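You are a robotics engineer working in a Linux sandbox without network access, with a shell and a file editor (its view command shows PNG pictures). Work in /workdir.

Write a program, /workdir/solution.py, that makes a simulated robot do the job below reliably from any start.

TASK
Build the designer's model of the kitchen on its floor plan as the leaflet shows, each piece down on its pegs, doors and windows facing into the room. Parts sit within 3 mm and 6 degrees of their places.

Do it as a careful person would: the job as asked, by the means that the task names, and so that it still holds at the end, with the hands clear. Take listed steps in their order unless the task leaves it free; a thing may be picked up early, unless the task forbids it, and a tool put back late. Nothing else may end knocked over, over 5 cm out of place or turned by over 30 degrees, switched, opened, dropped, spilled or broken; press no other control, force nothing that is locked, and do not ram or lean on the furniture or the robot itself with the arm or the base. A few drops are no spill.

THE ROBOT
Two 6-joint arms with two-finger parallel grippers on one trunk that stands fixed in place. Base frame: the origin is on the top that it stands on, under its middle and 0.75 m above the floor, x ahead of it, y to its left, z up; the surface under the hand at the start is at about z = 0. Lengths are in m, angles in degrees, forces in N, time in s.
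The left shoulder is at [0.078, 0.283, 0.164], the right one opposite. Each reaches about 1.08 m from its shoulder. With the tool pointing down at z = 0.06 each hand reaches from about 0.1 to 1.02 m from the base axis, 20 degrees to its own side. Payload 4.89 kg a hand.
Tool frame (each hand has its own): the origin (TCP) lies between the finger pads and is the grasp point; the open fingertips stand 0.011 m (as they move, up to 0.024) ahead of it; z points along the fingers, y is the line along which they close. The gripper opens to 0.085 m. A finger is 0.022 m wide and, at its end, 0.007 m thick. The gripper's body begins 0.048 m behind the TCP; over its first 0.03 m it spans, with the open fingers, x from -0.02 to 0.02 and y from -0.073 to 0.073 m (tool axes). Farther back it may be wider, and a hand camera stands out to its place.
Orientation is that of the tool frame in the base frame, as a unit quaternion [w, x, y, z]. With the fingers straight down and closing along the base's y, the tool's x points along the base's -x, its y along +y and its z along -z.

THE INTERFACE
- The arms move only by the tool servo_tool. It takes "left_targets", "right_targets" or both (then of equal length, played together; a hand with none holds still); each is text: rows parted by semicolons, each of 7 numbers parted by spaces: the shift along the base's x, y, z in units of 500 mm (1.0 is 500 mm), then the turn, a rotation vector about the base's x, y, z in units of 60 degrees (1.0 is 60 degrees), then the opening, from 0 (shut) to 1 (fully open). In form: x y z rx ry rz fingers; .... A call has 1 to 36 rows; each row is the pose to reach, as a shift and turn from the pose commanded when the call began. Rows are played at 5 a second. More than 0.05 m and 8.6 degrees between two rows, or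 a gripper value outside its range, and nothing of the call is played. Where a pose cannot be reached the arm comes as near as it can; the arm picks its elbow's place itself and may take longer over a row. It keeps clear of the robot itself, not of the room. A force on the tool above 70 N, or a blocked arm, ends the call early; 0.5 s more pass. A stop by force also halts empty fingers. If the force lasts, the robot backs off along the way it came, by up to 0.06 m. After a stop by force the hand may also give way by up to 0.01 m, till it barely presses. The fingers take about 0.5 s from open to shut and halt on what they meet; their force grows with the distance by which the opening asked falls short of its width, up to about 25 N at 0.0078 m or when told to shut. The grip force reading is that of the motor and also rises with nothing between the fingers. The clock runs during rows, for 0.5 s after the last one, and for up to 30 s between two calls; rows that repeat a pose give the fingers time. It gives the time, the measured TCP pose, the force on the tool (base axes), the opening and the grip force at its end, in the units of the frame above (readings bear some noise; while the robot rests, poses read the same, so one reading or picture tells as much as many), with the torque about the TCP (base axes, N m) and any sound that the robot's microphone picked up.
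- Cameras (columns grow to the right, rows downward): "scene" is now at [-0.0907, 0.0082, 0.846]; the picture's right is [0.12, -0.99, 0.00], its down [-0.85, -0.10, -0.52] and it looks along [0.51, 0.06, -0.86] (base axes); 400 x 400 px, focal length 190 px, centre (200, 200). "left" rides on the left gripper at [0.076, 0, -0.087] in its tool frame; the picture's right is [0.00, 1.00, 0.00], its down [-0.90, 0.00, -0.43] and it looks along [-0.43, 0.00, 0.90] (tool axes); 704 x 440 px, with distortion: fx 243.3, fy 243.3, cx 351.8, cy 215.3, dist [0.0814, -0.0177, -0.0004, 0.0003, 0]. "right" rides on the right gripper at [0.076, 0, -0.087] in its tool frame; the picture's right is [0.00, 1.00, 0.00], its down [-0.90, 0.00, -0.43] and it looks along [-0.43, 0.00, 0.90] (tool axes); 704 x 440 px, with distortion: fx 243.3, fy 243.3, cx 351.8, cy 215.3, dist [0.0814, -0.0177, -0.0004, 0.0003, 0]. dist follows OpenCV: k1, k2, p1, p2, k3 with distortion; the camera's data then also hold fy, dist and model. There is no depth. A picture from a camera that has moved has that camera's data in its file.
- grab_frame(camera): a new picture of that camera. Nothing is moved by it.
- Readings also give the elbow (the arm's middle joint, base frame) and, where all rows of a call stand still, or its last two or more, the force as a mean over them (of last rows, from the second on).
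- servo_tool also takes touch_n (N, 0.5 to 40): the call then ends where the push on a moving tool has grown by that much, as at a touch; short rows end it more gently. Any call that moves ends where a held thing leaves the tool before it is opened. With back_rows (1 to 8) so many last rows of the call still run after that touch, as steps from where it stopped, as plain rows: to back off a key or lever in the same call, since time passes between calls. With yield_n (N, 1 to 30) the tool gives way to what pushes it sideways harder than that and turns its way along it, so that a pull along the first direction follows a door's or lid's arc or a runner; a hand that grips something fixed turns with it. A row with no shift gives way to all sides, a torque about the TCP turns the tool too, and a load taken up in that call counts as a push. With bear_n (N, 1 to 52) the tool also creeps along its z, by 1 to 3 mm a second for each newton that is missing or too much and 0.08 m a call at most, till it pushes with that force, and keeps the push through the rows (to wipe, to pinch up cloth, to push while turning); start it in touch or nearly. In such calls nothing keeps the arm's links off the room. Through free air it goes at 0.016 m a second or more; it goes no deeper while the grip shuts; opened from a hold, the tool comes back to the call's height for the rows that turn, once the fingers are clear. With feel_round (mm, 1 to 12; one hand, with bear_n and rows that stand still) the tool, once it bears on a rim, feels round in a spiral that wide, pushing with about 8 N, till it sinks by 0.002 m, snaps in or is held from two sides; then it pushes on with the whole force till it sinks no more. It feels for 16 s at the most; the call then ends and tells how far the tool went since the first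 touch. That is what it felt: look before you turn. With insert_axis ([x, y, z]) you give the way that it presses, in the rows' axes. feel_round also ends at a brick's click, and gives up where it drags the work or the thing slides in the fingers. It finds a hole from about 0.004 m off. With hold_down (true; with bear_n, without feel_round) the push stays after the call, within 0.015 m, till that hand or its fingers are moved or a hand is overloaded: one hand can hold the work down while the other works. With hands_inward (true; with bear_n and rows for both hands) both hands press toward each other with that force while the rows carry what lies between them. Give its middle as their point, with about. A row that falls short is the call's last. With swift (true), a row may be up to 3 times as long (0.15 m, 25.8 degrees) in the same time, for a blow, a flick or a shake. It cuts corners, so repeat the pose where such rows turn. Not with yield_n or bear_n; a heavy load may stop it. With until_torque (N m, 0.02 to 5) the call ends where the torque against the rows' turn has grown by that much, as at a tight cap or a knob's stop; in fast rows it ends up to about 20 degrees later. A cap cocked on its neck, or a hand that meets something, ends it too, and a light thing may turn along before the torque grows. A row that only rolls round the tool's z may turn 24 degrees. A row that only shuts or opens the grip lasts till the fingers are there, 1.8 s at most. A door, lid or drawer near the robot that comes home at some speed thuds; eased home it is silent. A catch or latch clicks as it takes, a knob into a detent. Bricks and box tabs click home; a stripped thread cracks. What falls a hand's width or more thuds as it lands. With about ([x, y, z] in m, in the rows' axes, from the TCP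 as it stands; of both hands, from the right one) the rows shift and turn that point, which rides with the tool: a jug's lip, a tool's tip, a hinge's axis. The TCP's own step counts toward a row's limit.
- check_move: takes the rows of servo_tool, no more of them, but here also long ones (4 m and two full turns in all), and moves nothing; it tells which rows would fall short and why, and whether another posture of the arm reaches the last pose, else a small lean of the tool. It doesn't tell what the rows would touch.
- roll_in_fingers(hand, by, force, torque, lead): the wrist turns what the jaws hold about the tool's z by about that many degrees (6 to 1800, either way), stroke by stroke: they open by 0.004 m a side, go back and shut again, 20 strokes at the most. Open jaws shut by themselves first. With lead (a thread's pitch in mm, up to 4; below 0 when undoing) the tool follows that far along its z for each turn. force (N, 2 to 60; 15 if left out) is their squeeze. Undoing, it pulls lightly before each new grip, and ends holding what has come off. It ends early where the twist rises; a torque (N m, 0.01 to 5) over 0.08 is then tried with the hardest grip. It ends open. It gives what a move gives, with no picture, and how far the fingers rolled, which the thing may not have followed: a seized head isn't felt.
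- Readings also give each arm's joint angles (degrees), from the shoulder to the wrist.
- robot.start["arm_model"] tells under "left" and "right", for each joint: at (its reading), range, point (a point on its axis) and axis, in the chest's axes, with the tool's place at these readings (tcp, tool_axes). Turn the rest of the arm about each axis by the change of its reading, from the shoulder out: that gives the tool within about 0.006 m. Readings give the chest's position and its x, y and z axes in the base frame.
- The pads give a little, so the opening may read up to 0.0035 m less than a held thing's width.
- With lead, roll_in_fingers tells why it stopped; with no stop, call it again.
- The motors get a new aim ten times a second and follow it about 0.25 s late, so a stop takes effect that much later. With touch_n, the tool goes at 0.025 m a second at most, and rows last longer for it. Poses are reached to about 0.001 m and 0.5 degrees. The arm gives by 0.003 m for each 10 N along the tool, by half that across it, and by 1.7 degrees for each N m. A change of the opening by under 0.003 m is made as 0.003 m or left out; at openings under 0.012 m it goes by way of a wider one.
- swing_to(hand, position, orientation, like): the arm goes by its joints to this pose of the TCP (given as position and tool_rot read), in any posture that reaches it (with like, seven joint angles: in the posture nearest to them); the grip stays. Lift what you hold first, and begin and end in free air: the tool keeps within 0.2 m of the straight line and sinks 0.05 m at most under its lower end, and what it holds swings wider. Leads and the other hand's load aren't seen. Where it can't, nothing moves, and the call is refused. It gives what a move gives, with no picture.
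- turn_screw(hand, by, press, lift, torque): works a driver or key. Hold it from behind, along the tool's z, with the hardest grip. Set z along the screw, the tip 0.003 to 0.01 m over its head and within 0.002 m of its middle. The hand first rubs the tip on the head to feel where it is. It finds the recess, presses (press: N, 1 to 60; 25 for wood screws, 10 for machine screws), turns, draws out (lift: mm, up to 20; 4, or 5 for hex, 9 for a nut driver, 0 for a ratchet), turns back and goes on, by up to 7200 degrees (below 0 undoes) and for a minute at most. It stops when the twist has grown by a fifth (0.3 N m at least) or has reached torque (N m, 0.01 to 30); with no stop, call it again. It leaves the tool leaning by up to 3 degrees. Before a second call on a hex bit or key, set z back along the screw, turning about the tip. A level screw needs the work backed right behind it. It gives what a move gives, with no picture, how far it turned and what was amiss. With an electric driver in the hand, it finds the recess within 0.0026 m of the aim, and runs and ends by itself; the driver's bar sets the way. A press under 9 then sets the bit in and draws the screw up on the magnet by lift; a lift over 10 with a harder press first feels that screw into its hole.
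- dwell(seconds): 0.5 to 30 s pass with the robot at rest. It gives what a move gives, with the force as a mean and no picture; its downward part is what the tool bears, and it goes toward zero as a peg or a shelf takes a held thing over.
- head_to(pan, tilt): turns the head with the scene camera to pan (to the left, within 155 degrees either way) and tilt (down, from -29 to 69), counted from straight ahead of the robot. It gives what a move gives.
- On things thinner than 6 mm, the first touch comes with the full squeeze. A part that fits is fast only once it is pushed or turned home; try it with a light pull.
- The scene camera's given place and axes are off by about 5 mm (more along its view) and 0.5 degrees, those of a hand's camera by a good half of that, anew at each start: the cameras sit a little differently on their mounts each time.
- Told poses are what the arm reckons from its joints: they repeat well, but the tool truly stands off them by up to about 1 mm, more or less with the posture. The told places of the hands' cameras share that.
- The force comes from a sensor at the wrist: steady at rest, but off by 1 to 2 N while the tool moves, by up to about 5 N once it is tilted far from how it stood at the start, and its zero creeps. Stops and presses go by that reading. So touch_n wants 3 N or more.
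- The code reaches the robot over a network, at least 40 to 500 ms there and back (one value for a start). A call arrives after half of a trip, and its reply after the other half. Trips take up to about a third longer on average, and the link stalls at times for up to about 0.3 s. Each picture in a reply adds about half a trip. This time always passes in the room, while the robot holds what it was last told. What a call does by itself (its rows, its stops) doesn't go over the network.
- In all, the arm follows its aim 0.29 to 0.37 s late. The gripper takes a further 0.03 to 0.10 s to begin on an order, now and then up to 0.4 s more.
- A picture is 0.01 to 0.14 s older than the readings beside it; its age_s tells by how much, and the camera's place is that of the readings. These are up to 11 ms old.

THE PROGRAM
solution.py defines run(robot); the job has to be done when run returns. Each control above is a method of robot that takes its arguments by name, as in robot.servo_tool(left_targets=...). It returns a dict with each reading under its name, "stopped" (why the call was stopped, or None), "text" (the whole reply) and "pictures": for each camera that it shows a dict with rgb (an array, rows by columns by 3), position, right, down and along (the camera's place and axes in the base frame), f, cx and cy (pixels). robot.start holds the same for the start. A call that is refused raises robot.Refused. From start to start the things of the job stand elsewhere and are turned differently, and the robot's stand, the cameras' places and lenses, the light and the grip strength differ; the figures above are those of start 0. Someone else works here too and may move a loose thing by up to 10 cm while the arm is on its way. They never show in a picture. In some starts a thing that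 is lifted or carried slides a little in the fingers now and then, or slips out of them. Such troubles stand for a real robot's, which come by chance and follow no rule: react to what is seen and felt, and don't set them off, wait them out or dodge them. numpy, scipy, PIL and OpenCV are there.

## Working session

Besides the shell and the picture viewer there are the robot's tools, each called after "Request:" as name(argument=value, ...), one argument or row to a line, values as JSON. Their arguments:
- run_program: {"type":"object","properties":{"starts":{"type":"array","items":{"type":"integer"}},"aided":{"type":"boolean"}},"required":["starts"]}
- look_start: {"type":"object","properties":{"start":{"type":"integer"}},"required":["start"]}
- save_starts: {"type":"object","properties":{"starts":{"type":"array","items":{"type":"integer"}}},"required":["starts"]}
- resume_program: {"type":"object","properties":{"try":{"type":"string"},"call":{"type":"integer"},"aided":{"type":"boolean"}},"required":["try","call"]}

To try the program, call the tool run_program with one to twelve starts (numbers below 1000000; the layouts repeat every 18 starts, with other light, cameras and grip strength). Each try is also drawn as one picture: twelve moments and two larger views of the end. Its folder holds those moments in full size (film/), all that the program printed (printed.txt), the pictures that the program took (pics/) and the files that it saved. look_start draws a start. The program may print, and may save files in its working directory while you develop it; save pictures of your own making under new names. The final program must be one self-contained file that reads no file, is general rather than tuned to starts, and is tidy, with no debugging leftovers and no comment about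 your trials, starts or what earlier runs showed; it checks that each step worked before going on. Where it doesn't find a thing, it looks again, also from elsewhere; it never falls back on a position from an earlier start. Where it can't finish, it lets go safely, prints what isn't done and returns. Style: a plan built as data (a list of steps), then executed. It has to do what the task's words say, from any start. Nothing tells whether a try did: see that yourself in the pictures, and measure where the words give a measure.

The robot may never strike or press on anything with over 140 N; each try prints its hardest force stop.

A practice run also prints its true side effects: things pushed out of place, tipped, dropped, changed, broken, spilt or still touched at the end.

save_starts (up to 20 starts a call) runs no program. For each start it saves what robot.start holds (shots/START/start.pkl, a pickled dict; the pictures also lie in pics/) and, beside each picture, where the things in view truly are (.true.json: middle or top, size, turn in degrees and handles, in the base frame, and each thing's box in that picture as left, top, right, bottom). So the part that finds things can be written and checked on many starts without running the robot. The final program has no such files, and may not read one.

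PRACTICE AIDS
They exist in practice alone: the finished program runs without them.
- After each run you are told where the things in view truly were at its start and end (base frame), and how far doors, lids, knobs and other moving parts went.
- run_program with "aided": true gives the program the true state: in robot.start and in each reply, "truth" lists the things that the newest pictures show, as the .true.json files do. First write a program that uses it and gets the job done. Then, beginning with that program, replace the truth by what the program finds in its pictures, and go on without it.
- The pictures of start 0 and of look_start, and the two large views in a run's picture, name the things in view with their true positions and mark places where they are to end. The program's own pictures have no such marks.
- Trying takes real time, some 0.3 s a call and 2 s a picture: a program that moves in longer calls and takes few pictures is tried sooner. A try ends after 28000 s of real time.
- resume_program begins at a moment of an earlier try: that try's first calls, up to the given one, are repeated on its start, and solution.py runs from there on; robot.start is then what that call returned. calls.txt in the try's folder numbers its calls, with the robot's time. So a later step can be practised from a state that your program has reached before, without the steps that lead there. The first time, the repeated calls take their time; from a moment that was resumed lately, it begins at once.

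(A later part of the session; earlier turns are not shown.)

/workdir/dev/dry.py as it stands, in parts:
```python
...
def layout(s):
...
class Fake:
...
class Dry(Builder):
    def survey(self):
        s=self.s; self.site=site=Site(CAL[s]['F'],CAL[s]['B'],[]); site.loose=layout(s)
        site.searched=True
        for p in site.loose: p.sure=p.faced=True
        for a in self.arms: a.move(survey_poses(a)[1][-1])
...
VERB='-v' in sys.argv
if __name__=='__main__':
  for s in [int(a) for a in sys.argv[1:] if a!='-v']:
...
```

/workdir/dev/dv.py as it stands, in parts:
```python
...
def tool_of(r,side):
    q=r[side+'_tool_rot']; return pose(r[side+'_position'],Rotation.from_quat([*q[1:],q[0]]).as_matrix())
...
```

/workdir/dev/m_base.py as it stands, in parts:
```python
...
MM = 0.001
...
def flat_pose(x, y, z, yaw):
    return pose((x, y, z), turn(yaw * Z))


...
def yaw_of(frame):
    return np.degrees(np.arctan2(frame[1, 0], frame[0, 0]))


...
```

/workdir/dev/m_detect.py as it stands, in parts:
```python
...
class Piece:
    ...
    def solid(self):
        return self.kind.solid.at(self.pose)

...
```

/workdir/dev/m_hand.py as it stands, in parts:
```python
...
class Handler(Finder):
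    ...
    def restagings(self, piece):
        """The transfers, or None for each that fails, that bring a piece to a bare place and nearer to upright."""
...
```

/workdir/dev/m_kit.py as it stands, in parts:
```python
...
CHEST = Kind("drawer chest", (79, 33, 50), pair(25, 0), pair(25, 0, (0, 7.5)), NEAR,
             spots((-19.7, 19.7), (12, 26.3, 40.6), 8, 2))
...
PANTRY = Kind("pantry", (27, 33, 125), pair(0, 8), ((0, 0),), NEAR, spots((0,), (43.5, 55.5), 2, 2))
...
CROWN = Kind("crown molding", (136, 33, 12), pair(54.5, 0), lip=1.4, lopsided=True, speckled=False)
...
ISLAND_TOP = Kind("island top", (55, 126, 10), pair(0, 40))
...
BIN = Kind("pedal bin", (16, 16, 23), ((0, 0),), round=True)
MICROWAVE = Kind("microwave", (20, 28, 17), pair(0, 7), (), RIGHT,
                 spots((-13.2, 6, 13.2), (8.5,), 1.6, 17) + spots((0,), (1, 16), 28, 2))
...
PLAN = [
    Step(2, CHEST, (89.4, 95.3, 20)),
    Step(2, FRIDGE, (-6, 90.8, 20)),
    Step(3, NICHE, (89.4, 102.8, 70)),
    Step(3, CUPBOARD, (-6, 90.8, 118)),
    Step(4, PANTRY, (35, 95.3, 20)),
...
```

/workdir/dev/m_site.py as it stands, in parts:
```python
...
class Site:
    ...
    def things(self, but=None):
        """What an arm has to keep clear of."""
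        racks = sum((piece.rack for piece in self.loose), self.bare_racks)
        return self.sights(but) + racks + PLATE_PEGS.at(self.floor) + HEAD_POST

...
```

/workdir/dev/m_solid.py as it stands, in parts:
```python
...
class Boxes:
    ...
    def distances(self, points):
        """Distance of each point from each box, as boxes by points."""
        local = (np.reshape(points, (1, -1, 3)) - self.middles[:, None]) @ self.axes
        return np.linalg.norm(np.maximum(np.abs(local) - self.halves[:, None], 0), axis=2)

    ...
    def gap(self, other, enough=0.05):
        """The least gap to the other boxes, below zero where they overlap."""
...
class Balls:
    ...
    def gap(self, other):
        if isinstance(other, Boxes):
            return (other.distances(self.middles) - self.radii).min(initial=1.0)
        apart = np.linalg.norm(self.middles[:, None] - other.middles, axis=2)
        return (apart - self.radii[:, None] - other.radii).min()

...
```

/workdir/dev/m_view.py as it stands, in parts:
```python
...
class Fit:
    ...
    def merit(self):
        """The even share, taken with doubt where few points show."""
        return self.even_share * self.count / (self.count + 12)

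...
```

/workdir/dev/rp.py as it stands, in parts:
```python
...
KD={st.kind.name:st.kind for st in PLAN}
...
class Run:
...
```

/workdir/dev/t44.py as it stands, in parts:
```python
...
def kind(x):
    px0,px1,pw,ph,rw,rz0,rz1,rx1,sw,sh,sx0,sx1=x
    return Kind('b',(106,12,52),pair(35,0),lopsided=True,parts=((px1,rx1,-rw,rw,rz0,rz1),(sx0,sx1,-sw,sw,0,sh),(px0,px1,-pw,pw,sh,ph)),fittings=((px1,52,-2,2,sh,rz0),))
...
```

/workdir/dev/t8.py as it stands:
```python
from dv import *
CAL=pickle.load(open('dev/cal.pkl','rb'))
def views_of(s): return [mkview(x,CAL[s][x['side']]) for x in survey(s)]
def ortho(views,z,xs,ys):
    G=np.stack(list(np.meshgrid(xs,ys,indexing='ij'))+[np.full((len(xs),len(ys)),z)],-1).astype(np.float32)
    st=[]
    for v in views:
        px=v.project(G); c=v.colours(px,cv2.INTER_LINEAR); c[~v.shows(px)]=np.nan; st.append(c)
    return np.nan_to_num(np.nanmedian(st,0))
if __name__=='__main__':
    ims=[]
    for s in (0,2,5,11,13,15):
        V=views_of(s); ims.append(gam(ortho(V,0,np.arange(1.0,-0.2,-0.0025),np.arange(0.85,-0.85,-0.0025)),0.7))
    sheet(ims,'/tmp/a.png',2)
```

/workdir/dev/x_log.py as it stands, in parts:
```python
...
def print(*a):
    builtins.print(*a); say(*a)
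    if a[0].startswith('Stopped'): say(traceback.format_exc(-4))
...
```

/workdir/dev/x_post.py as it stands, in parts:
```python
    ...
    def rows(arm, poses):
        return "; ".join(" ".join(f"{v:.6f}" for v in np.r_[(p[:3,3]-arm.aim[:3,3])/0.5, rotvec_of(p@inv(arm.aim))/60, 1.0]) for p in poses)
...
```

View /workdir/o.png

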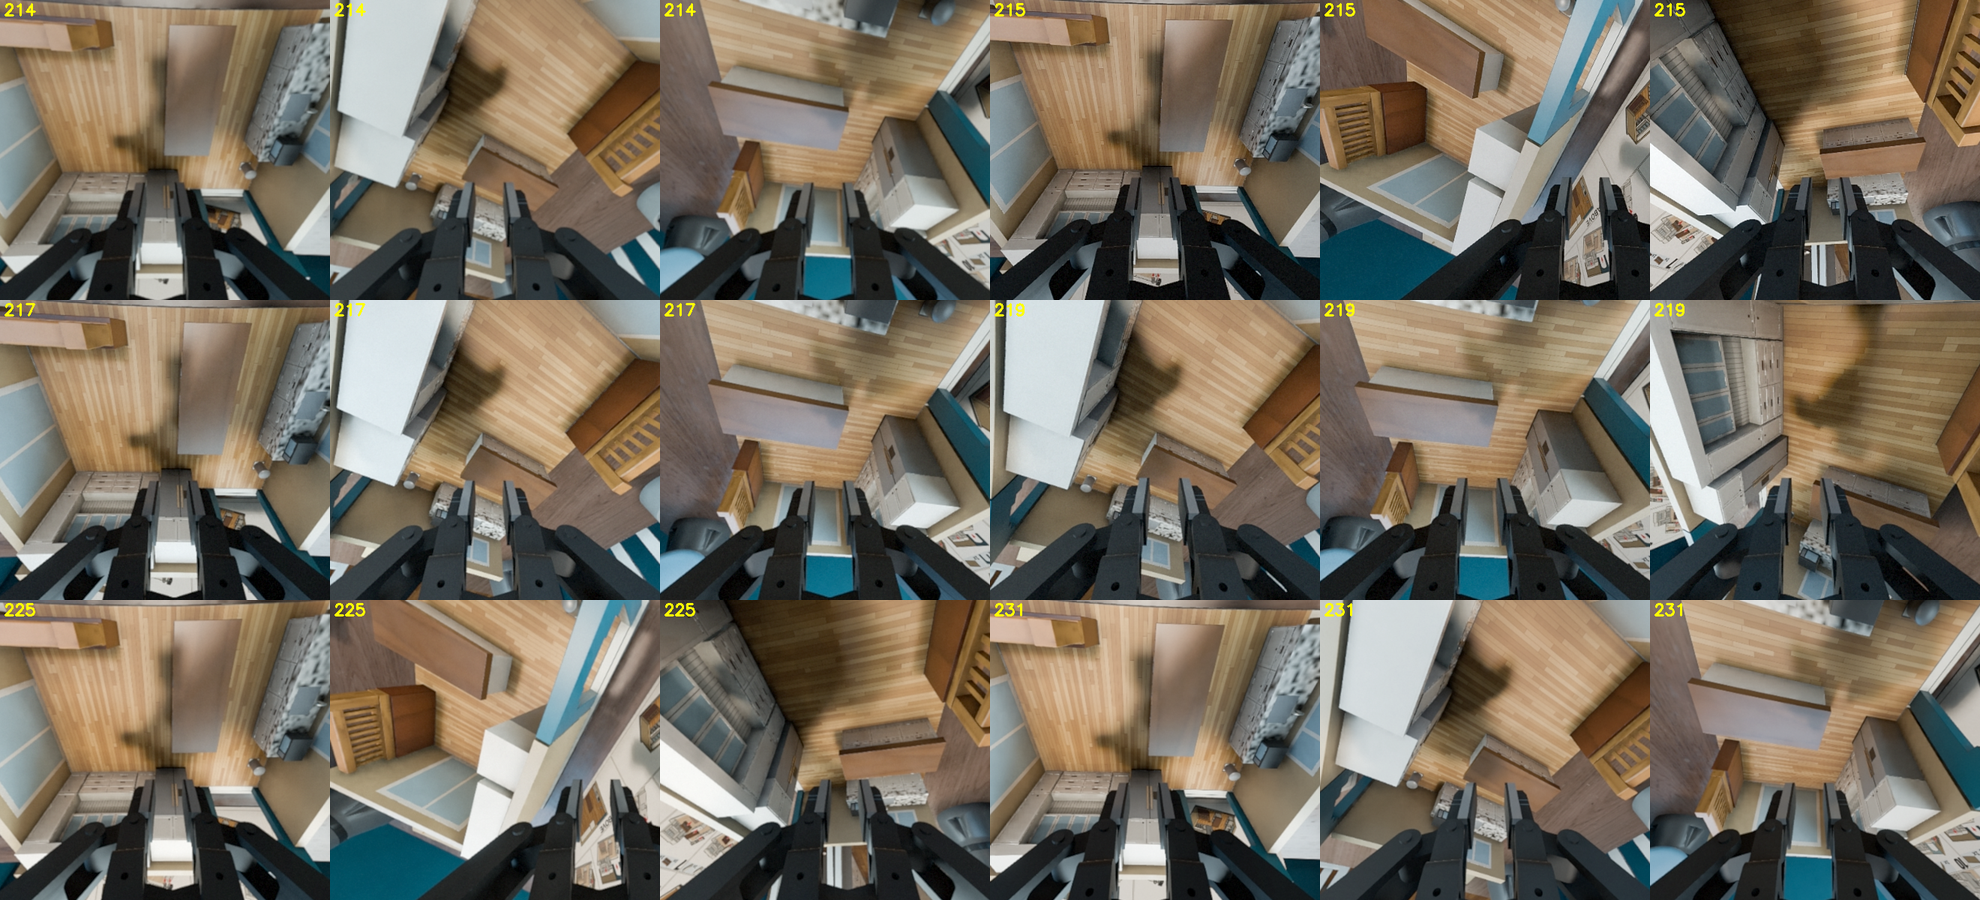

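```bash
cd /workdir; for s in 225 231; do echo == $s; awk '/PICK/{p=$3" "$4} /push False/{c[p]++} END{for(k in c) print k, c[k]}' runs/040_start$s/trace.txt; done; cat runs/03[89]*/trace.txt runs/040*/trace.txt | awk '/PICK/{p=$3" "$4; sub(/ (left|right)/,"",p)} /push False/{c[p]++} END{for(k in c) print k, c[k]}'; grep -B1 "push False" runs/040_start225/trace.txt | cut -c1-170
```

```text
== 225
fridge left 1
patio door 6
island base 1
knee wall 1
== 231
sink unit 1
patio door 2
window wall 5
beadboard niche 1
sink unit 5
hutch wall 1
fridge 2
patio door 16
pantry 10
window wall 5
island base 1
knee wall 6
beadboard niche 9
drawer chest 1
arch 1
island top 1
pedal bin 1
balustrade 2
sink counter 7
  289   sight* 0.96 0.90 0.95/0.96/186 at [0.4,-0.2,8.1][0.1,-0.1,-0.2] slid [-0.3,0.6,0.3][0.3,-0.0,0.2] true None
  295   push False [-0.4,0.2,1.7] 0.4 [-0.4,0.2,4.2] 1.3
--
  864   sight* 0.93 0.91 0.92/0.92/158 at [-0.4,-1.0,7.9][-0.6,0.2,-0.0] slid [-0.1,-0.0,-0.1][-0.2,0.3,-0.1] true None
  872   push False [-0.2,0.4,0.4] 0.1 [-1.6,1.5,2.7] 0.7 [-2.0,0.0,7.1] 1.6
--
  956   sight* 0.91 0.88 0.80/0.77/220 at [-0.0,0.3,8.8][-0.1,-0.2,-0.0] slid [-0.1,-0.1,0.7][0.2,0.2,-0.1] true None
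  963   push False [-0.5,-0.4,1.2] 0.6 [-1.4,0.2,3.6] 1.5
--
 1879   sight* 0.85 0.94 0.97/0.91/269 at [-0.1,-1.0,8.2][-0.4,0.6,-0.0] slid [-0.6,0.8,-0.8][0.1,0.0,-0.3] true None
 1884   push False [-1.9,-0.4,5.2] 1.9
 1886   sight* 0.85 0.95 0.96/0.96/277 at [-0.0,0.2,8.9][0.4,0.2,-0.0] slid [-0.2,0.3,-0.6][0.7,0.1,-0.3] true None
 1891   push False [-1.6,-0.2,6.0] 1.8
 1892   sight* 0.87 0.93 0.97/0.97/238 at [0.2,1.9,8.9][0.2,-0.0,0.3] slid [-0.3,1.3,-0.5][1.2,0.1,-0.1] true None
 1898   push False [2.9,-0.4,5.2] 1.6
 1899   sight* 0.84 0.94 0.84/0.72/277 SLID 0.95/0.82/278 at [3.3,2.6,8.6][0.3,-0.9,-0.1] slid [0.0,3.0,-0.4][1.4,-0.8,-0.1] true None
 1906   push False [-2.5,-1.3,6.3] 2.5
 1908   sight* 0.87 0.92 0.94/0.95/248 at [-1.0,-0.4,7.8][-0.3,-0.2,0.1] slid [0.0,3.2,0.2][1.4,-0.3,0.1] true None
 1913   push False [-0.3,1.0,5.8] 2.4
 1914   sight* 0.86 0.93 0.95/0.95/243 at [-0.5,0.9,9.4][0.0,0.3,0.1] slid [-0.1,3.0,-0.4][1.2,-0.0,0.0] true None
 1918   push False [-1.4,0.4,7.2] 2.2
```

```bash
cd /workdir; sed -n '/PICK patio/,/stands patio/p' runs/040_start225/trace.txt | cut -c1-150 | sed -n '1,4p;16,30p'; sed -n '/PICK patio/,/stands window/p' runs/040_start231/trace.txt | cut -c1-150; grep calibrate runs/040_start2{25,31}/trace.txt
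```

```text
 1765 PICK patio door wall right [0.3,-0.39,0.07] w12 o28 contact [0.0,0.0,110.0] lean 0 merit 0.97
 1792   over 0.97 true-est None
 1862   sight* 0.90 0.93 0.98/0.96/115 at [9.5,-11.2,176.6][-0.2,-0.1,-0.3] slid [0.1,0.3,-0.4][-0.1,-0.0,-0.0] true None
 1873   sight* 0.83 0.93 0.92/0.84/312 at [10.6,-7.2,16.4][0.8,-0.6,-0.7] slid [-0.2,1.1,-0.7][0.4,-0.6,-0.2] true None
 1918   push False [-1.4,0.4,7.2] 2.2
 1937   sight* 0.92 0.80 1.00/1.00/47 at [7.2,-9.4,175.9][0.0,0.3,0.2] slid [-0.0,3.0,-0.7][1.2,-0.0,-0.0] true None
 1947   sight* 0.87 0.80 0.82/0.57/125 SLID 0.94/0.96/128 at [10.4,-11.3,14.9][0.4,-0.8,-0.3] slid [-0.1,0.1,-2.3][1.7,-0.3,-0.1] true None
 1953   sight* 0.86 0.81 0.94/0.96/119 at [-0.9,0.4,8.1][0.3,0.4,0.2] slid [-0.2,-0.4,-2.4][1.8,-0.1,-0.0] true None
 1964   push True [0.5,0.0,0.7] -0.0 [0.5,0.1,1.0] 0.3 [0.5,0.1,1.4] 0.8 [0.4,0.1,0.6] 0.4 [-0.5,-0.1,2.1] 0.4
 1964   sight* 0.83 0.78 1.00/1.00/90 at [1.2,0.5,-0.5][0.0,-0.2,-0.3] slid [0.1,-0.3,-1.9][1.6,-0.0,0.1] true None
 1968   suspects ['fridge', 'patio door wall']
 1968   stands patio door wall True 1.00/1.00/158 [0.0,-0.8,-1.2][-0.4,0.0,-0.0] looks 0 true None
 1698 PICK patio door wall right [0.36,-0.37,0.07] w12 o28 contact [0.0,0.0,110.0] lean 0 merit 0.97
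 1726   over 0.93 true-est None
 1795   sight* 0.91 0.90 1.00/1.00/91 at [9.6,-10.3,176.5][-0.2,-0.2,-0.1] slid [0.1,-0.2,-0.2][-0.2,0.0,-0.0] true None
 1806   sight* 0.79 0.88 0.99/0.99/242 at [9.8,-9.2,15.9][0.3,0.2,-0.3] slid [-0.4,-0.2,-1.2][-0.1,0.4,-0.1] true None
 1810   sight* 0.83 0.87 0.96/0.98/243 at [0.3,-0.6,7.7][-0.2,0.1,0.1] slid [-0.2,-0.8,-2.0][-0.3,0.4,-0.1] true None
 1816   push False [0.3,-0.2,0.4] 0.5 [-0.3,-0.5,3.5] 1.2
 1818   sight* 0.82 0.86 0.97/0.98/244 at [-0.6,-0.6,8.5][-0.1,0.2,0.1] slid [-0.2,-0.3,-2.1][-0.3,0.4,-0.0] true None
 1825   push False [-0.2,0.3,0.4] 0.0 [-1.1,0.3,2.8] 0.5 [-1.0,0.7,5.6] 1.6
 1827   sight* 0.83 0.89 0.96/0.96/240 at [0.7,-0.0,9.1][-0.1,-0.3,0.0] slid [-0.2,0.1,-2.3][-0.2,0.4,-0.1] true None
 1838   push True [-0.6,0.4,0.1] -0.0 [-0.8,0.1,0.4] 0.2 [-0.8,-0.4,-0.3] -0.7 [-0.9,-0.1,1.3] -0.0 [-1.8,-0.7,5.2] 1.2
 1838   sight* 0.83 0.89 1.00/1.00/181 at [1.9,-0.1,-0.6][-0.0,-0.4,0.0] slid [-0.3,-0.3,-1.7][-0.3,-0.0,-0.0] true None
 1843   stands patio door wall True 1.00/1.00/142 [0.0,-0.5,-0.6][-0.4,0.1,0.2] looks 0 true None
 1843 PICK window wall right [0.36,-0.42,0.06] w12 o28 contact [0.0,0.0,95.0] lean 0 merit 0.97
 1876   over 0.96 true-est None
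 1951   sight* 0.87 0.90 0.94/0.95/53 at [-8.7,-10.2,127.1][-0.2,-0.3,0.1] slid [-0.3,-0.5,-0.0][0.0,-0.1,-0.0] true None
 1959   sight* 0.87 0.95 0.94/0.86/197 SLID 0.97/0.98/199 at [-10.4,-8.8,15.5][-0.0,0.6,-0.1] slid [-0.1,-0.5,-1.5][-0.3,-0.1,-0.1] true None
 1965   sight* 0.86 0.95 0.98/0.99/224 at [0.8,0.0,7.4][0.1,-0.0,-0.0] slid [0.2,-0.5,-1.9][-0.3,-0.3,-0.2] true None
 1971   push False [-1.0,1.0,1.3] 0.1 [-2.1,0.8,3.7] 0.7
 1972   sight* 0.86 0.95 0.98/0.99/218 at [-0.2,-0.1,9.1][0.0,0.0,0.0] slid [0.2,-0.4,-1.9][-0.3,-0.2,-0.1] true None
 1980   push False [-1.1,0.7,0.7] -0.3 [-2.9,-0.1,1.6] 0.7 [-2.0,0.5,3.7] 1.5
 1982   sight* 0.83 0.95 0.97/0.98/220 at [-0.2,0.8,9.1][0.0,-0.0,0.0] slid [0.0,-0.4,-1.7][-0.5,-0.2,-0.1] true None
 1987   push False [1.1,-0.8,0.7] 0.5 [0.4,1.2,4.1] 1.0
 1989   sight* 0.88 0.95 0.99/0.99/217 at [1.4,0.1,8.6][0.0,0.0,-0.0] slid [-0.3,-0.3,-2.1][-0.4,-0.2,-0.1] true None
 1997   push False [0.3,-0.3,-0.1] 0.2 [0.1,-0.8,1.0] 0.5 [-0.5,-0.8,3.9] 1.4
 1998   sight* 0.87 0.96 0.99/0.99/220 at [-0.8,-0.3,9.1][-0.0,-0.1,-0.0] slid [-0.1,-0.7,-1.9][-0.5,-0.2,-0.1] true None
 2004   push False [0.0,-0.6,2.7] 1.0 [0.2,-0.4,5.1] 2.0
 2006   sight* 0.84 0.95 0.99/0.99/220 at [0.0,0.8,9.1][-0.1,-0.0,0.0] slid [-0.3,-0.3,-1.6][-0.6,-0.2,-0.1] true None
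 2015   push True [0.5,-0.6,0.4] 0.2 [0.5,-0.4,0.1] 0.3 [0.3,-0.7,-0.4] 0.6 [0.1,-0.5,3.1] 1.1
 2015   sight* 0.89 0.88 0.99/0.99/176 at [-0.1,-0.9,-0.6][-0.0,0.0,0.0] slid [-0.2,-0.5,-1.9][-0.4,-0.1,-0.1] true None
 2037   stands window wall True 0.88/0.91/263 [-0.0,-0.6,-0.7][0.3,-0.0,-0.0] looks 1 true None
runs/040_start225/trace.txt:   21 calibrate 0.99 [0.0,-0.1,0.0] [-0.35,0.09,0.51]
runs/040_start225/trace.txt:   21 calibrate 0.99 [0.0,-0.1,0.0] [-0.35,0.09,0.51]
runs/040_start225/trace.txt:   69 calibrate 0.98 [-0.2,-0.5,-0.2] [-0.41,0.18,0.28]
runs/040_start225/trace.txt:   88 calibrate 0.98 [-1.2,0.9,-1.9] [0.23,-0.07,0.31]
runs/040_start225/trace.txt:   88 calibrate 0.97 [-1.2,0.9,-1.9] [0.23,-0.07,0.31]
runs/040_start225/trace.txt:  135 calibrate 0.98 [-1.2,0.7,-2.0] [0.2,-0.01,0.13]
runs/040_start231/trace.txt:   22 calibrate 0.99 [-1.7,3.0,-2.8] [-0.12,0.34,-0.07]
runs/040_start231/trace.txt:   22 calibrate 0.99 [-1.7,3.0,-2.8] [-0.12,0.34,-0.07]
runs/040_start231/trace.txt:   68 calibrate 0.99 [-1.6,3.0,-2.8] [-0.12,0.33,-0.13]
runs/040_start231/trace.txt:   87 calibrate 0.99 [1.6,-1.9,2.3] [-0.09,0.01,-0.24]
runs/040_start231/trace.txt:   87 calibrate 0.99 [1.6,-1.9,2.3] [-0.09,0.01,-0.24]
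runs/040_start231/trace.txt:  130 calibrate 0.99 [1.6,-1.8,2.2] [-0.07,-0.06,-0.05]
```

```bash
cd /workdir; export OMP_NUM_THREADS=1 OPENBLAS_NUM_THREADS=1; cat dev/m_body.py; cat > dev/z8.py <<'E'
from dry import *
b=Dry(Fake()); print([a.shoulder for a in b.arms]); rows=[]
for s in range(18):
    for p in layout(s):
        for a in b.arms:
            d=p.solid.distances(a.shoulder*[1,1,0]+0.005*Z).min()
            if d<0.15 and not p.kind.racked: rows.append((round(d,3),s,p.kind.name,(p.middle-a.shoulder)[:2].round(2).tolist(),round(yaw_of(p.pose))))
for r in sorted(rows): print(*r)
E
python dev/z8.py
```

```text
# ----------------------------------------------------------------------------
# The robot's shape
# ----------------------------------------------------------------------------

DOWN = np.diag([-1.0, 1.0, -1.0])
FULL_OPENING = 0.085
WRIST_BEHIND_TCP, WRIST_ASIDE, WRIST_LINK = 0.242, 0.134, 0.1
UPPER_ARM, FOREARM, FOLDED_ARM, SHOULDER_SWEEP, BASE_RADIUS = 0.425, 0.392, 0.113, 0.24, 0.079
CAMERA_AT = np.array([0.076, 0, -0.087])
HEAD_POST = Boxes.spanning((-160, 35, -45, 45, 0, 60), (-160, -48, -14, 14, 0, 900))


def tool_pose(position, yaw, lean=(0, 0, 0)):
    """The tool pointing down, turned by yaw and then leaned by a rotation vector."""
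    return pose(position, turn(lean) @ turn(yaw * Z) @ DOWN)


def fingertip_reach(width):
    """How far the fingertips stand ahead of the TCP at an opening."""
    return np.sqrt(0.0571 ** 2 - (0.0376 - (FULL_OPENING - width) / 2) ** 2) - 0.0323


@functools.lru_cache(maxsize=None)
def hand_boxes(width_mm):
    """The gripper in the tool frame: the two pads first, the camera and its stalk last."""
    half, tip = width_mm / 2, fingertip_reach(width_mm * MM) / MM
    knee = (59, -62 - 0.58 * half)
    bars = [((half + 3.5, tip - 34.5), (half + 3.5, tip - 3.5), 7, 22),
            ((half + 10, tip - 40), (half + 10, tip - 9), 6, 15),
            ((half + 8, tip - 43), (half + 24.5, tip - 52), 13, 28),
            ((half + 7.5, tip - 44), (12.7, -79), 12, 39),
            ((half + 24.5, tip - 52), knee, 13, 28),
            (knee, (30, -86), 14, 20)]
    boxes = Boxes()
    for start, end, thickness, breadth in bars:
        for side in (1, -1):
            ends = np.array([(0, side * y, z) for y, z in (start, end)]) * MM
            way = unit(ends[1] - ends[0])
            size = breadth * MM, thickness * MM, np.linalg.norm(ends[1] - ends[0]) + thickness * MM
            boxes += Boxes(ends.mean(0), np.column_stack([X, np.cross(way, X), way]), np.divide(size, 2))
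    return boxes + Boxes.spanning((-15, 15, -22, 22, -104, -49), (-15, 15, -42, 42, -104, -66),
                                  (-38, 38, -38, 38, -160, -102), (-58, -37, -17, 17, -123, -82),
                                  (37, 66, -4, 4, -126, -104), (62, 97, -12, 12, -118, -81))


def hand_at(tool, width):
    return hand_boxes(round(width / MM)).at(tool)


def tubes(*parts):
    """Balls along tubes, each given by its two ends and its radius."""
    chains = [spaced(start, end, 0.5 * radius) for start, end, radius in parts]
    return Balls(np.vstack(chains), np.repeat([part[2] for part in parts], [len(chain) for chain in chains]))


class Posture:
    """How an arm stands, elbow up, for a tool pose: its plane's heading, its wrist's twist and its links.

    The slack is the reach that it has to spare; below zero, the pose is out of reach.
    """

    def __init__(self, shoulder, tool):
        inward = -np.sign(shoulder[1])
        self.shoulder, self.along = shoulder, tool[:3, 2]
        self.wrist = tool[:3, 3] - WRIST_BEHIND_TCP * self.along
        x, y, _ = self.wrist - shoulder
        radius = np.hypot(x, y)
        heading = np.arctan2(y, x) - inward * np.arcsin(WRIST_ASIDE / max(radius, WRIST_ASIDE))
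        across = np.array([-np.sin(heading), np.cos(heading), 0])
        self.heading, self.aside, self.hinge = np.degrees(heading), inward * across, unit(cross(self.along, across))
        self.twist = np.degrees(np.arctan2(-self.hinge @ tool[:3, 1], -self.hinge @ tool[:3, 0]))
        self.fore_end = self.wrist - WRIST_LINK * self.hinge - WRIST_ASIDE * self.aside
        length = np.linalg.norm(self.fore_end - shoulder)
        chord = (self.fore_end - shoulder) / length
        self.slack = min(radius - WRIST_ASIDE, length - FOLDED_ARM, UPPER_ARM + FOREARM - length,
                         WRIST_BEHIND_TCP * (0.98 - abs(self.along @ across)))
        part = min((length ** 2 + UPPER_ARM ** 2 - FOREARM ** 2) / (2 * length), UPPER_ARM)
        self.elbow = shoulder + part * chord + np.sqrt(UPPER_ARM ** 2 - part ** 2) * cross(chord, across)

    def link(self, start, end, *parts):
        """Tubes on a link, each given in mm by how far along and aside its two ends lie, and by its radius."""
        axes = np.array([unit(end - start), self.aside]) * MM
        return tubes(*((start + first @ axes, start + last @ axes, radius * MM) for first, last, radius in parts))

    def foot(self):
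        return self.link(self.shoulder, self.shoulder - Z, ((0, 0), (44, 0), 87), ((128, 0), (135, 0), 100))

    def upper(self):
        return self.link(self.shoulder, self.elbow, ((-12, 132), (50, 143), 80), ((115, 139), (320, 139), 46),
                         ((395, 164), (411, 116), 82))

    def fore(self):
        return self.link(self.elbow, self.fore_end, ((-11, 25), (67, 5), 65), ((110, 5), (295, 7), 40),
                         ((332, -4), (408, 7), 60))

    def outer(self):
        """The three links of the wrist."""
        fore_end, wrist = self.fore_end, self.wrist
        return tubes((fore_end + 0.05 * self.aside, fore_end + 0.115 * self.aside, 0.04),
                     (wrist - (WRIST_LINK + 0.026) * self.hinge, wrist, 0.041),
                     (wrist - 0.026 * self.along, wrist + 0.08 * self.along, 0.041))

    def moving(self):
        return self.upper + self.fore + self.outer

    @property
    def links(self):
        return self.foot + self.moving
[array([ 0.0599, -0.4199,  0.1639]), array([0.0599, 0.4201, 0.1639])]
0.081 1 crown molding [0.09, 0.08] -86
0.086 17 crown molding [0.08, 0.13] -128
0.09 17 island top [0.15, -0.06] -88
0.091 11 crown molding [-0.1, 0.12] -22
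0.094 15 crown molding [0.08, 0.12] 8
0.095 0 island top [0.13, -0.08] 14
0.096 11 island top [0.04, -0.16] 9
0.101 16 island top [0.12, -0.08] -5
0.106 5 crown molding [0.17, 0.0] 2
0.109 11 pantry [0.13, 0.01] 159
0.112 3 island top [0.13, -0.07] -10
0.113 2 island top [0.14, -0.07] -4
0.114 6 crown molding [0.05, 0.16] -154
0.115 13 crown molding [0.13, -0.02] 71
0.116 9 pedal bin [0.08, 0.09] -8
0.116 11 pedal bin [0.02, 0.12] -180
0.117 12 microwave [0.13, 0.02] -134
0.118 8 island top [0.17, -0.05] 21
0.119 4 island top [0.13, -0.06] -34
0.121 0 crown molding [0.09, 0.14] 2
0.123 14 island top [0.14, -0.08] -10
0.125 6 island top [0.16, -0.1] 92
0.127 14 pantry [0.09, 0.11] 129
0.128 5 drawer chest [0.11, 0.13] -137
0.13 11 drawer chest [0.13, 0.1] -88
0.132 13 microwave [0.03, 0.14] 162
0.136 15 island top [0.16, -0.08] 0
0.138 10 pantry [0.12, 0.11] 2
0.138 12 crown molding [0.14, 0.14] 3
0.142 13 island top [0.11, -0.18] 13
0.148 9 drawer chest [0.07, 0.16] -2
0.148 10 crown molding [0.17, 0.07] -91
0.149 12 island top [0.18, -0.09] 2
```

```bash
cd /workdir; export OMP_NUM_THREADS=1 OPENBLAS_NUM_THREADS=1; cat > dev/z9.py <<'E'
from dry import *
def case(n):
    rng=np.random.default_rng(n); K=[CROWN,ISLAND_TOP,BIN,CROWN,ISLAND_TOP,MICROWAVE,CROWN,ISLAND_TOP,CHEST,PANTRY][n%10]
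    while True:
        s=int(rng.integers(18)); rb=Fake(); b=Dry(rb); b.s=s; b.survey(); site=b.site
        k=[st.kind for st in PLAN].index(K); site.built=tuple(PLAN[:k]); left=[st.kind for st in PLAN[k:]]
        site.loose=[p for p in site.loose if p.kind in left]; p=[p for p in site.loose if p.kind is K][0]
        a=b.arms[K is ISLAND_TOP]
        for _ in range(300):
            ang=np.radians(rng.uniform(-5,100)); r=rng.uniform(0.08,0.2)
            p.pose=flat_pose(a.shoulder[0]+r*np.cos(ang),a.shoulder[1]+a.inward*r*np.sin(ang),0,rng.uniform(-180,180))
            d=p.solid.distances(a.shoulder*[1,1,0]+0.005*Z).min()
            if 0.081+0.02*(K not in (CROWN,ISLAND_TOP))<d<0.125 and p.solid.gap(site.things(p))>0.018: return b,p,a,s,d
if __name__=='__main__':
  for n in eval(sys.argv[1]):
    b,p,a,s,d=case(n); t0=time.time(); t=next(filter(None,b.restagings(p)),None)
    print(n,s,p.kind.name,'d %.3f'%d,(p.middle-a.shoulder)[:2].round(3),round(yaw_of(p.pose)),t and (t.arm.side,round(t.grip.merit(p.kind,(p.pose,t.goal)),2)),round(time.time()-t0),flush=True)
E
(timeout 560 python dev/z9.py "range(0,60,2)" > /tmp/f0 2>&1 &); timeout 560 python dev/z9.py "range(1,60,2)" > /tmp/f1 2>&1; sleep 2; cat /tmp/f0 /tmp/f1 | sort -k3,3 -k1n
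```

```text
0 15 crown molding d 0.090 [0.066 0.143] 42 ('right', np.float64(0.36)) 6
3 14 crown molding d 0.105 [0.143 0.066] 71 ('left', np.float64(0.55)) 3
6 8 crown molding d 0.095 [-0.024  0.154] 63 ('right', np.float64(-0.46)) 56
10 13 crown molding d 0.118 [0.172 0.052] -126 ('left', np.float64(0.97)) 2
13 16 crown molding d 0.108 [0.016 0.177] -86 ('right', np.float64(0.36)) 5
23 0 crown molding d 0.113 [0.081 0.163] -107 ('right', np.float64(0.36)) 5
33 15 crown molding d 0.085 [-0.007  0.115] 156 ('right', np.float64(-0.9)) 84
43 9 crown molding d 0.118 [-0.017  0.186] -80 ('right', np.float64(0.36)) 5
8 12 drawer chest d 0.104 [0.008 0.127] -22 ('right', np.float64(0.18)) 130
1 8 island top d 0.081 [ 0.116 -0.061] 118 ('right', np.float64(-0.27)) 40
4 13 island top d 0.095 [ 0.065 -0.107] 109 None 88
7 17 island top d 0.107 [ 0.027 -0.174] -12 ('left', np.float64(0.31)) 5
11 2 island top d 0.085 [ 0.103 -0.112] -170 ('left', np.float64(-0.24)) 23
14 2 island top d 0.106 [ 0.068 -0.129] 94 None 97
17 13 island top d 0.100 [ 0.086 -0.145] -174 ('left', np.float64(0.31)) 4
21 5 island top d 0.102 [ 0.086 -0.141] -148 ('left', np.float64(0.31)) 4
27 0 island top d 0.111 [-0.008 -0.175] -176 ('left', np.float64(0.2)) 7
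31 9 island top d 0.125 [ 0.021 -0.186] 6 ('left', np.float64(0.31)) 6
37 2 island top d 0.097 [ 0.118 -0.064] 173 ('left', np.float64(-1.32)) 78
41 11 island top d 0.119 [ 0.047 -0.177] 21 ('left', np.float64(0.31)) 5
5 12 microwave d 0.110 [0.126 0.001] -33 None 77
15 16 microwave d 0.104 [0.02 0.12] -164 ('right', np.float64(0.12)) 27
25 9 microwave d 0.110 [0.07  0.105] 130 ('right', np.float64(0.19)) 22
35 1 microwave d 0.106 [0.095 0.074] 128 ('right', np.float64(0.19)) 25
45 16 microwave d 0.119 [0.069 0.109] 62 ('right', np.float64(0.28)) 16
9 7 pantry d 0.116 [0.072 0.117] 105 ('right', np.float64(0.66)) 14
19 10 pantry d 0.111 [-0.006  0.132] -33 ('right', np.float64(0.37)) 50
29 16 pantry d 0.121 [0.095 0.106] -85 ('right', np.float64(0.77)) 8
39 17 pantry d 0.111 [0.121 0.048] 100 ('left', np.float64(0.83)) 29
2 15 pedal bin d 0.102 [0.113 0.002] 57 None 130
12 11 pedal bin d 0.119 [0.12  0.049] -17 ('right', np.float64(0.52)) 7
```

```bash
cd /workdir; grep -H -A2 -E "Trouble: the (arch|hutch wall|patio door wall|window wall) has (left|tipped)" runs/*/trace.txt | cut -c1-230; ls runs/*/trace.txt | wc -l; grep -l "PICK window" runs/*/trace.txt | wc -l; grep -h "has left the fingers" runs/*/printed.txt | sort | uniq -c | sort -rn
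```

```text
runs/034_start20/trace.txt: 1942 Trouble: the hutch wall has tipped in the fingers.
runs/034_start20/trace.txt- 1956   set down [0.6,0.43,0.0]
runs/034_start20/trace.txt- 2010 STOPPED stopped in row 14 (left hand): the force on the tool changed by as much as was asked; the commanded pose now lies on the
--
runs/034_start20/trace.txt: 2110 Trouble: the hutch wall has tipped in the fingers.
runs/034_start20/trace.txt- 2119   set down [0.63,0.43,0.0]
runs/034_start20/trace.txt- 2178 STOPPED stopped in row 15 (left hand): the force on the tool changed by as much as was asked; the commanded pose now lies on the
--
runs/034_start27/trace.txt: 1506 Trouble: the hutch wall has tipped in the fingers.
runs/034_start27/trace.txt- 1515   set down [0.58,-0.32,0.0]
runs/034_start27/trace.txt- 1538 STOPPED stopped in row 17 (left hand): the force on the tool changed by as much as was asked; the commanded pose now lies on the
--
runs/037_start116/trace.txt: 1988 Trouble: the hutch wall has left the fingers.
runs/037_start116/trace.txt- 1999 detect [0.18,0.62,0.11,0.55] missing ['hutch wall'] [('arch', 95, '[0.314,0.488,0.078]', '[0.0,0.0,1.0]'), ('patio', 94, '[0.334,-0.401,0.07]', '[0.0,0.0,1.0]'), ('hutch', 55, '[0.467,0.34,0.078]'
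runs/037_start116/trace.txt- 2040 examine hutch wall False 0.55 -> 0.36 [0.47,0.36,0.08] true-est None
--
runs/039_start208/trace.txt: 2747 Trouble: the patio door wall has left the fingers.
runs/039_start208/trace.txt- 2750 Trouble: the window wall isn't where it was.
runs/039_start208/trace.txt- 2768 examine window wall True 0.95 -> 0.92 [0.33,-0.53,0.06] true-est None
--
runs/040_start215/trace.txt: 1924 Trouble: the arch has left the fingers.
runs/040_start215/trace.txt- 1937 detect [0.16,0.6,0.16,0.6] missing [] [('patio', 75, '[0.363,-0.417,0.07]', '[0.0,0.0,1.0]'), ('arch', 95, '[0.376,0.39,0.07]', '[0.0,0.0,1.0]'), ('arch', 95, '[0.376,0.39,0.07]', '[0.0,0.0,1.0]')
runs/040_start215/trace.txt- 1978 examine arch True 0.96 -> 0.96 [0.38,0.39,0.07] true-est None
47
30
      6 Trouble: the sink counter has left the fingers.
      5 Trouble: the crown molding has left the fingers.
      4 Trouble: the island base has left the fingers.
      4 Trouble: the fridge has left the fingers.
      3 Trouble: the pantry has left the fingers.
      2 Trouble: the island top has left the fingers.
      2 Trouble: the fridge cupboard has left the fingers.
      2 Trouble: the china cupboard has left the fingers.
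      2 Trouble: the balustrade has left the fingers.
      2 At the balustrade: the balustrade has left the fingers.
      1 Trouble: the patio door wall has left the fingers.
      1 Trouble: the microwave has left the fingers.
      1 Trouble: the knee wall has left the fingers.
      1 Trouble: the hutch wall has left the fingers.
      1 Trouble: the drawer chest has left the fingers.
      1 Trouble: the beadboard niche has left the fingers.
      1 Trouble: the arch has left the fingers.
      1 At the hutch wall: the hutch wall has left the fingers.
```

```bash
cd /workdir; export OMP_NUM_THREADS=1 OPENBLAS_NUM_THREADS=1; cat > dev/z10.py <<'E'
from rp import *
for d in sorted(glob.glob('runs/0[34]*')):
    if not os.path.exists(d+'/log.pkl') or 'has left' not in open(d+'/printed.txt').read(): continue
    R=Run(os.path.basename(d)); ev=[e for e in R.log if e[0] in('lifted','mend','pick')]
    for i,e in enumerate(ev):
        if e[0]!='mend' or not i or ev[i-1][0]!='lifted': continue
        side=ev[i-1][2][0]; x=e[1]['arms'][side]; l=x['load']
        if not l or x['reading'][side+'_width']>l['grip']['width']*0.85: continue
        K=KD[l['name']]; P=tool_of(x['reading'],side)@l['hold']; P0=tool_of(ev[i-1][1]['arms'][side]['reading'],side)@l['hold']
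        nxt=[q for f in ev[i+1:i+2] for q in f[1]['loose'] if q['kind']==l['name']]
        q=nxt and min(nxt,key=lambda q:np.linalg.norm(q['pose'][:2,3]-P[:2,3]))
        print(os.path.basename(d),l['name'],'height %.0f'%(P[2,3]/MM),'carried %.0f'%(np.linalg.norm((P-P0)[:2,3])/MM),'->',q and ('up %.2f moved %.0f'%(q['pose'][2,2],np.linalg.norm((q['pose']-P)[:2,3])/MM)))
E
python dev/z10.py
```

```text
030_start13 fridge height 117 carried 0 -> up -0.00 moved 67
033_start25 pantry height 156 carried 44 -> up 1.00 moved 25
033_start29 island base height 28 carried 0 -> up 1.00 moved 5
033_start29 island top height 275 carried 480 -> up 1.00 moved 66
033_start31 fridge height 142 carried 0 -> up 1.00 moved 1
033_start31 pantry height 185 carried 1 -> up 1.00 moved 2
033_start31 crown molding height 271 carried 156 -> up 1.00 moved 2
033_start31 island base height 32 carried 1 -> up 1.00 moved 1
033_start31 sink counter height 108 carried 50 -> up 1.00 moved 7
033_start40 fridge height 256 carried 1 -> up 1.00 moved 2
034_start20 drawer chest height 68 carried 1 -> up 1.00 moved 5
034_start20 pantry height 165 carried 338 -> up 0.00 moved 63
034_start26 fridge height 104 carried 285 -> []
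037_start111 beadboard niche height 89 carried 15 -> up 1.00 moved 17
037_start116 china cupboard height 38 carried 0 -> up 1.00 moved 1
037_start116 knee wall height 52 carried 66 -> up 1.00 moved 13
037_start116 island base height 32 carried 1 -> up 1.00 moved 5
037_start116 hutch wall height 219 carried 227 -> up 0.09 moved 90
037_start119 crown molding height 57 carried 125 -> []
037_start119 sink counter height 108 carried 0 -> up 1.00 moved 1
037_start119 sink counter height 30 carried 1 -> up 1.00 moved 1
037_start119 balustrade height 46 carried 28 -> up 1.00 moved 20
038_start204 china cupboard height 134 carried 0 -> []
038_start204 crown molding height 169 carried 0 -> up 1.00 moved 0
039_start207 fridge cupboard height 158 carried 1 -> []
039_start208 sink counter height 108 carried 25 -> up 1.00 moved 9
039_start208 patio door wall height 52 carried 0 -> []
039_start211 crown molding height 41 carried 153 -> up 1.00 moved 2
040_start215 arch height 164 carried 103 -> up 1.00 moved 13
040_start225 sink counter height 108 carried 0 -> up 1.00 moved 1
```

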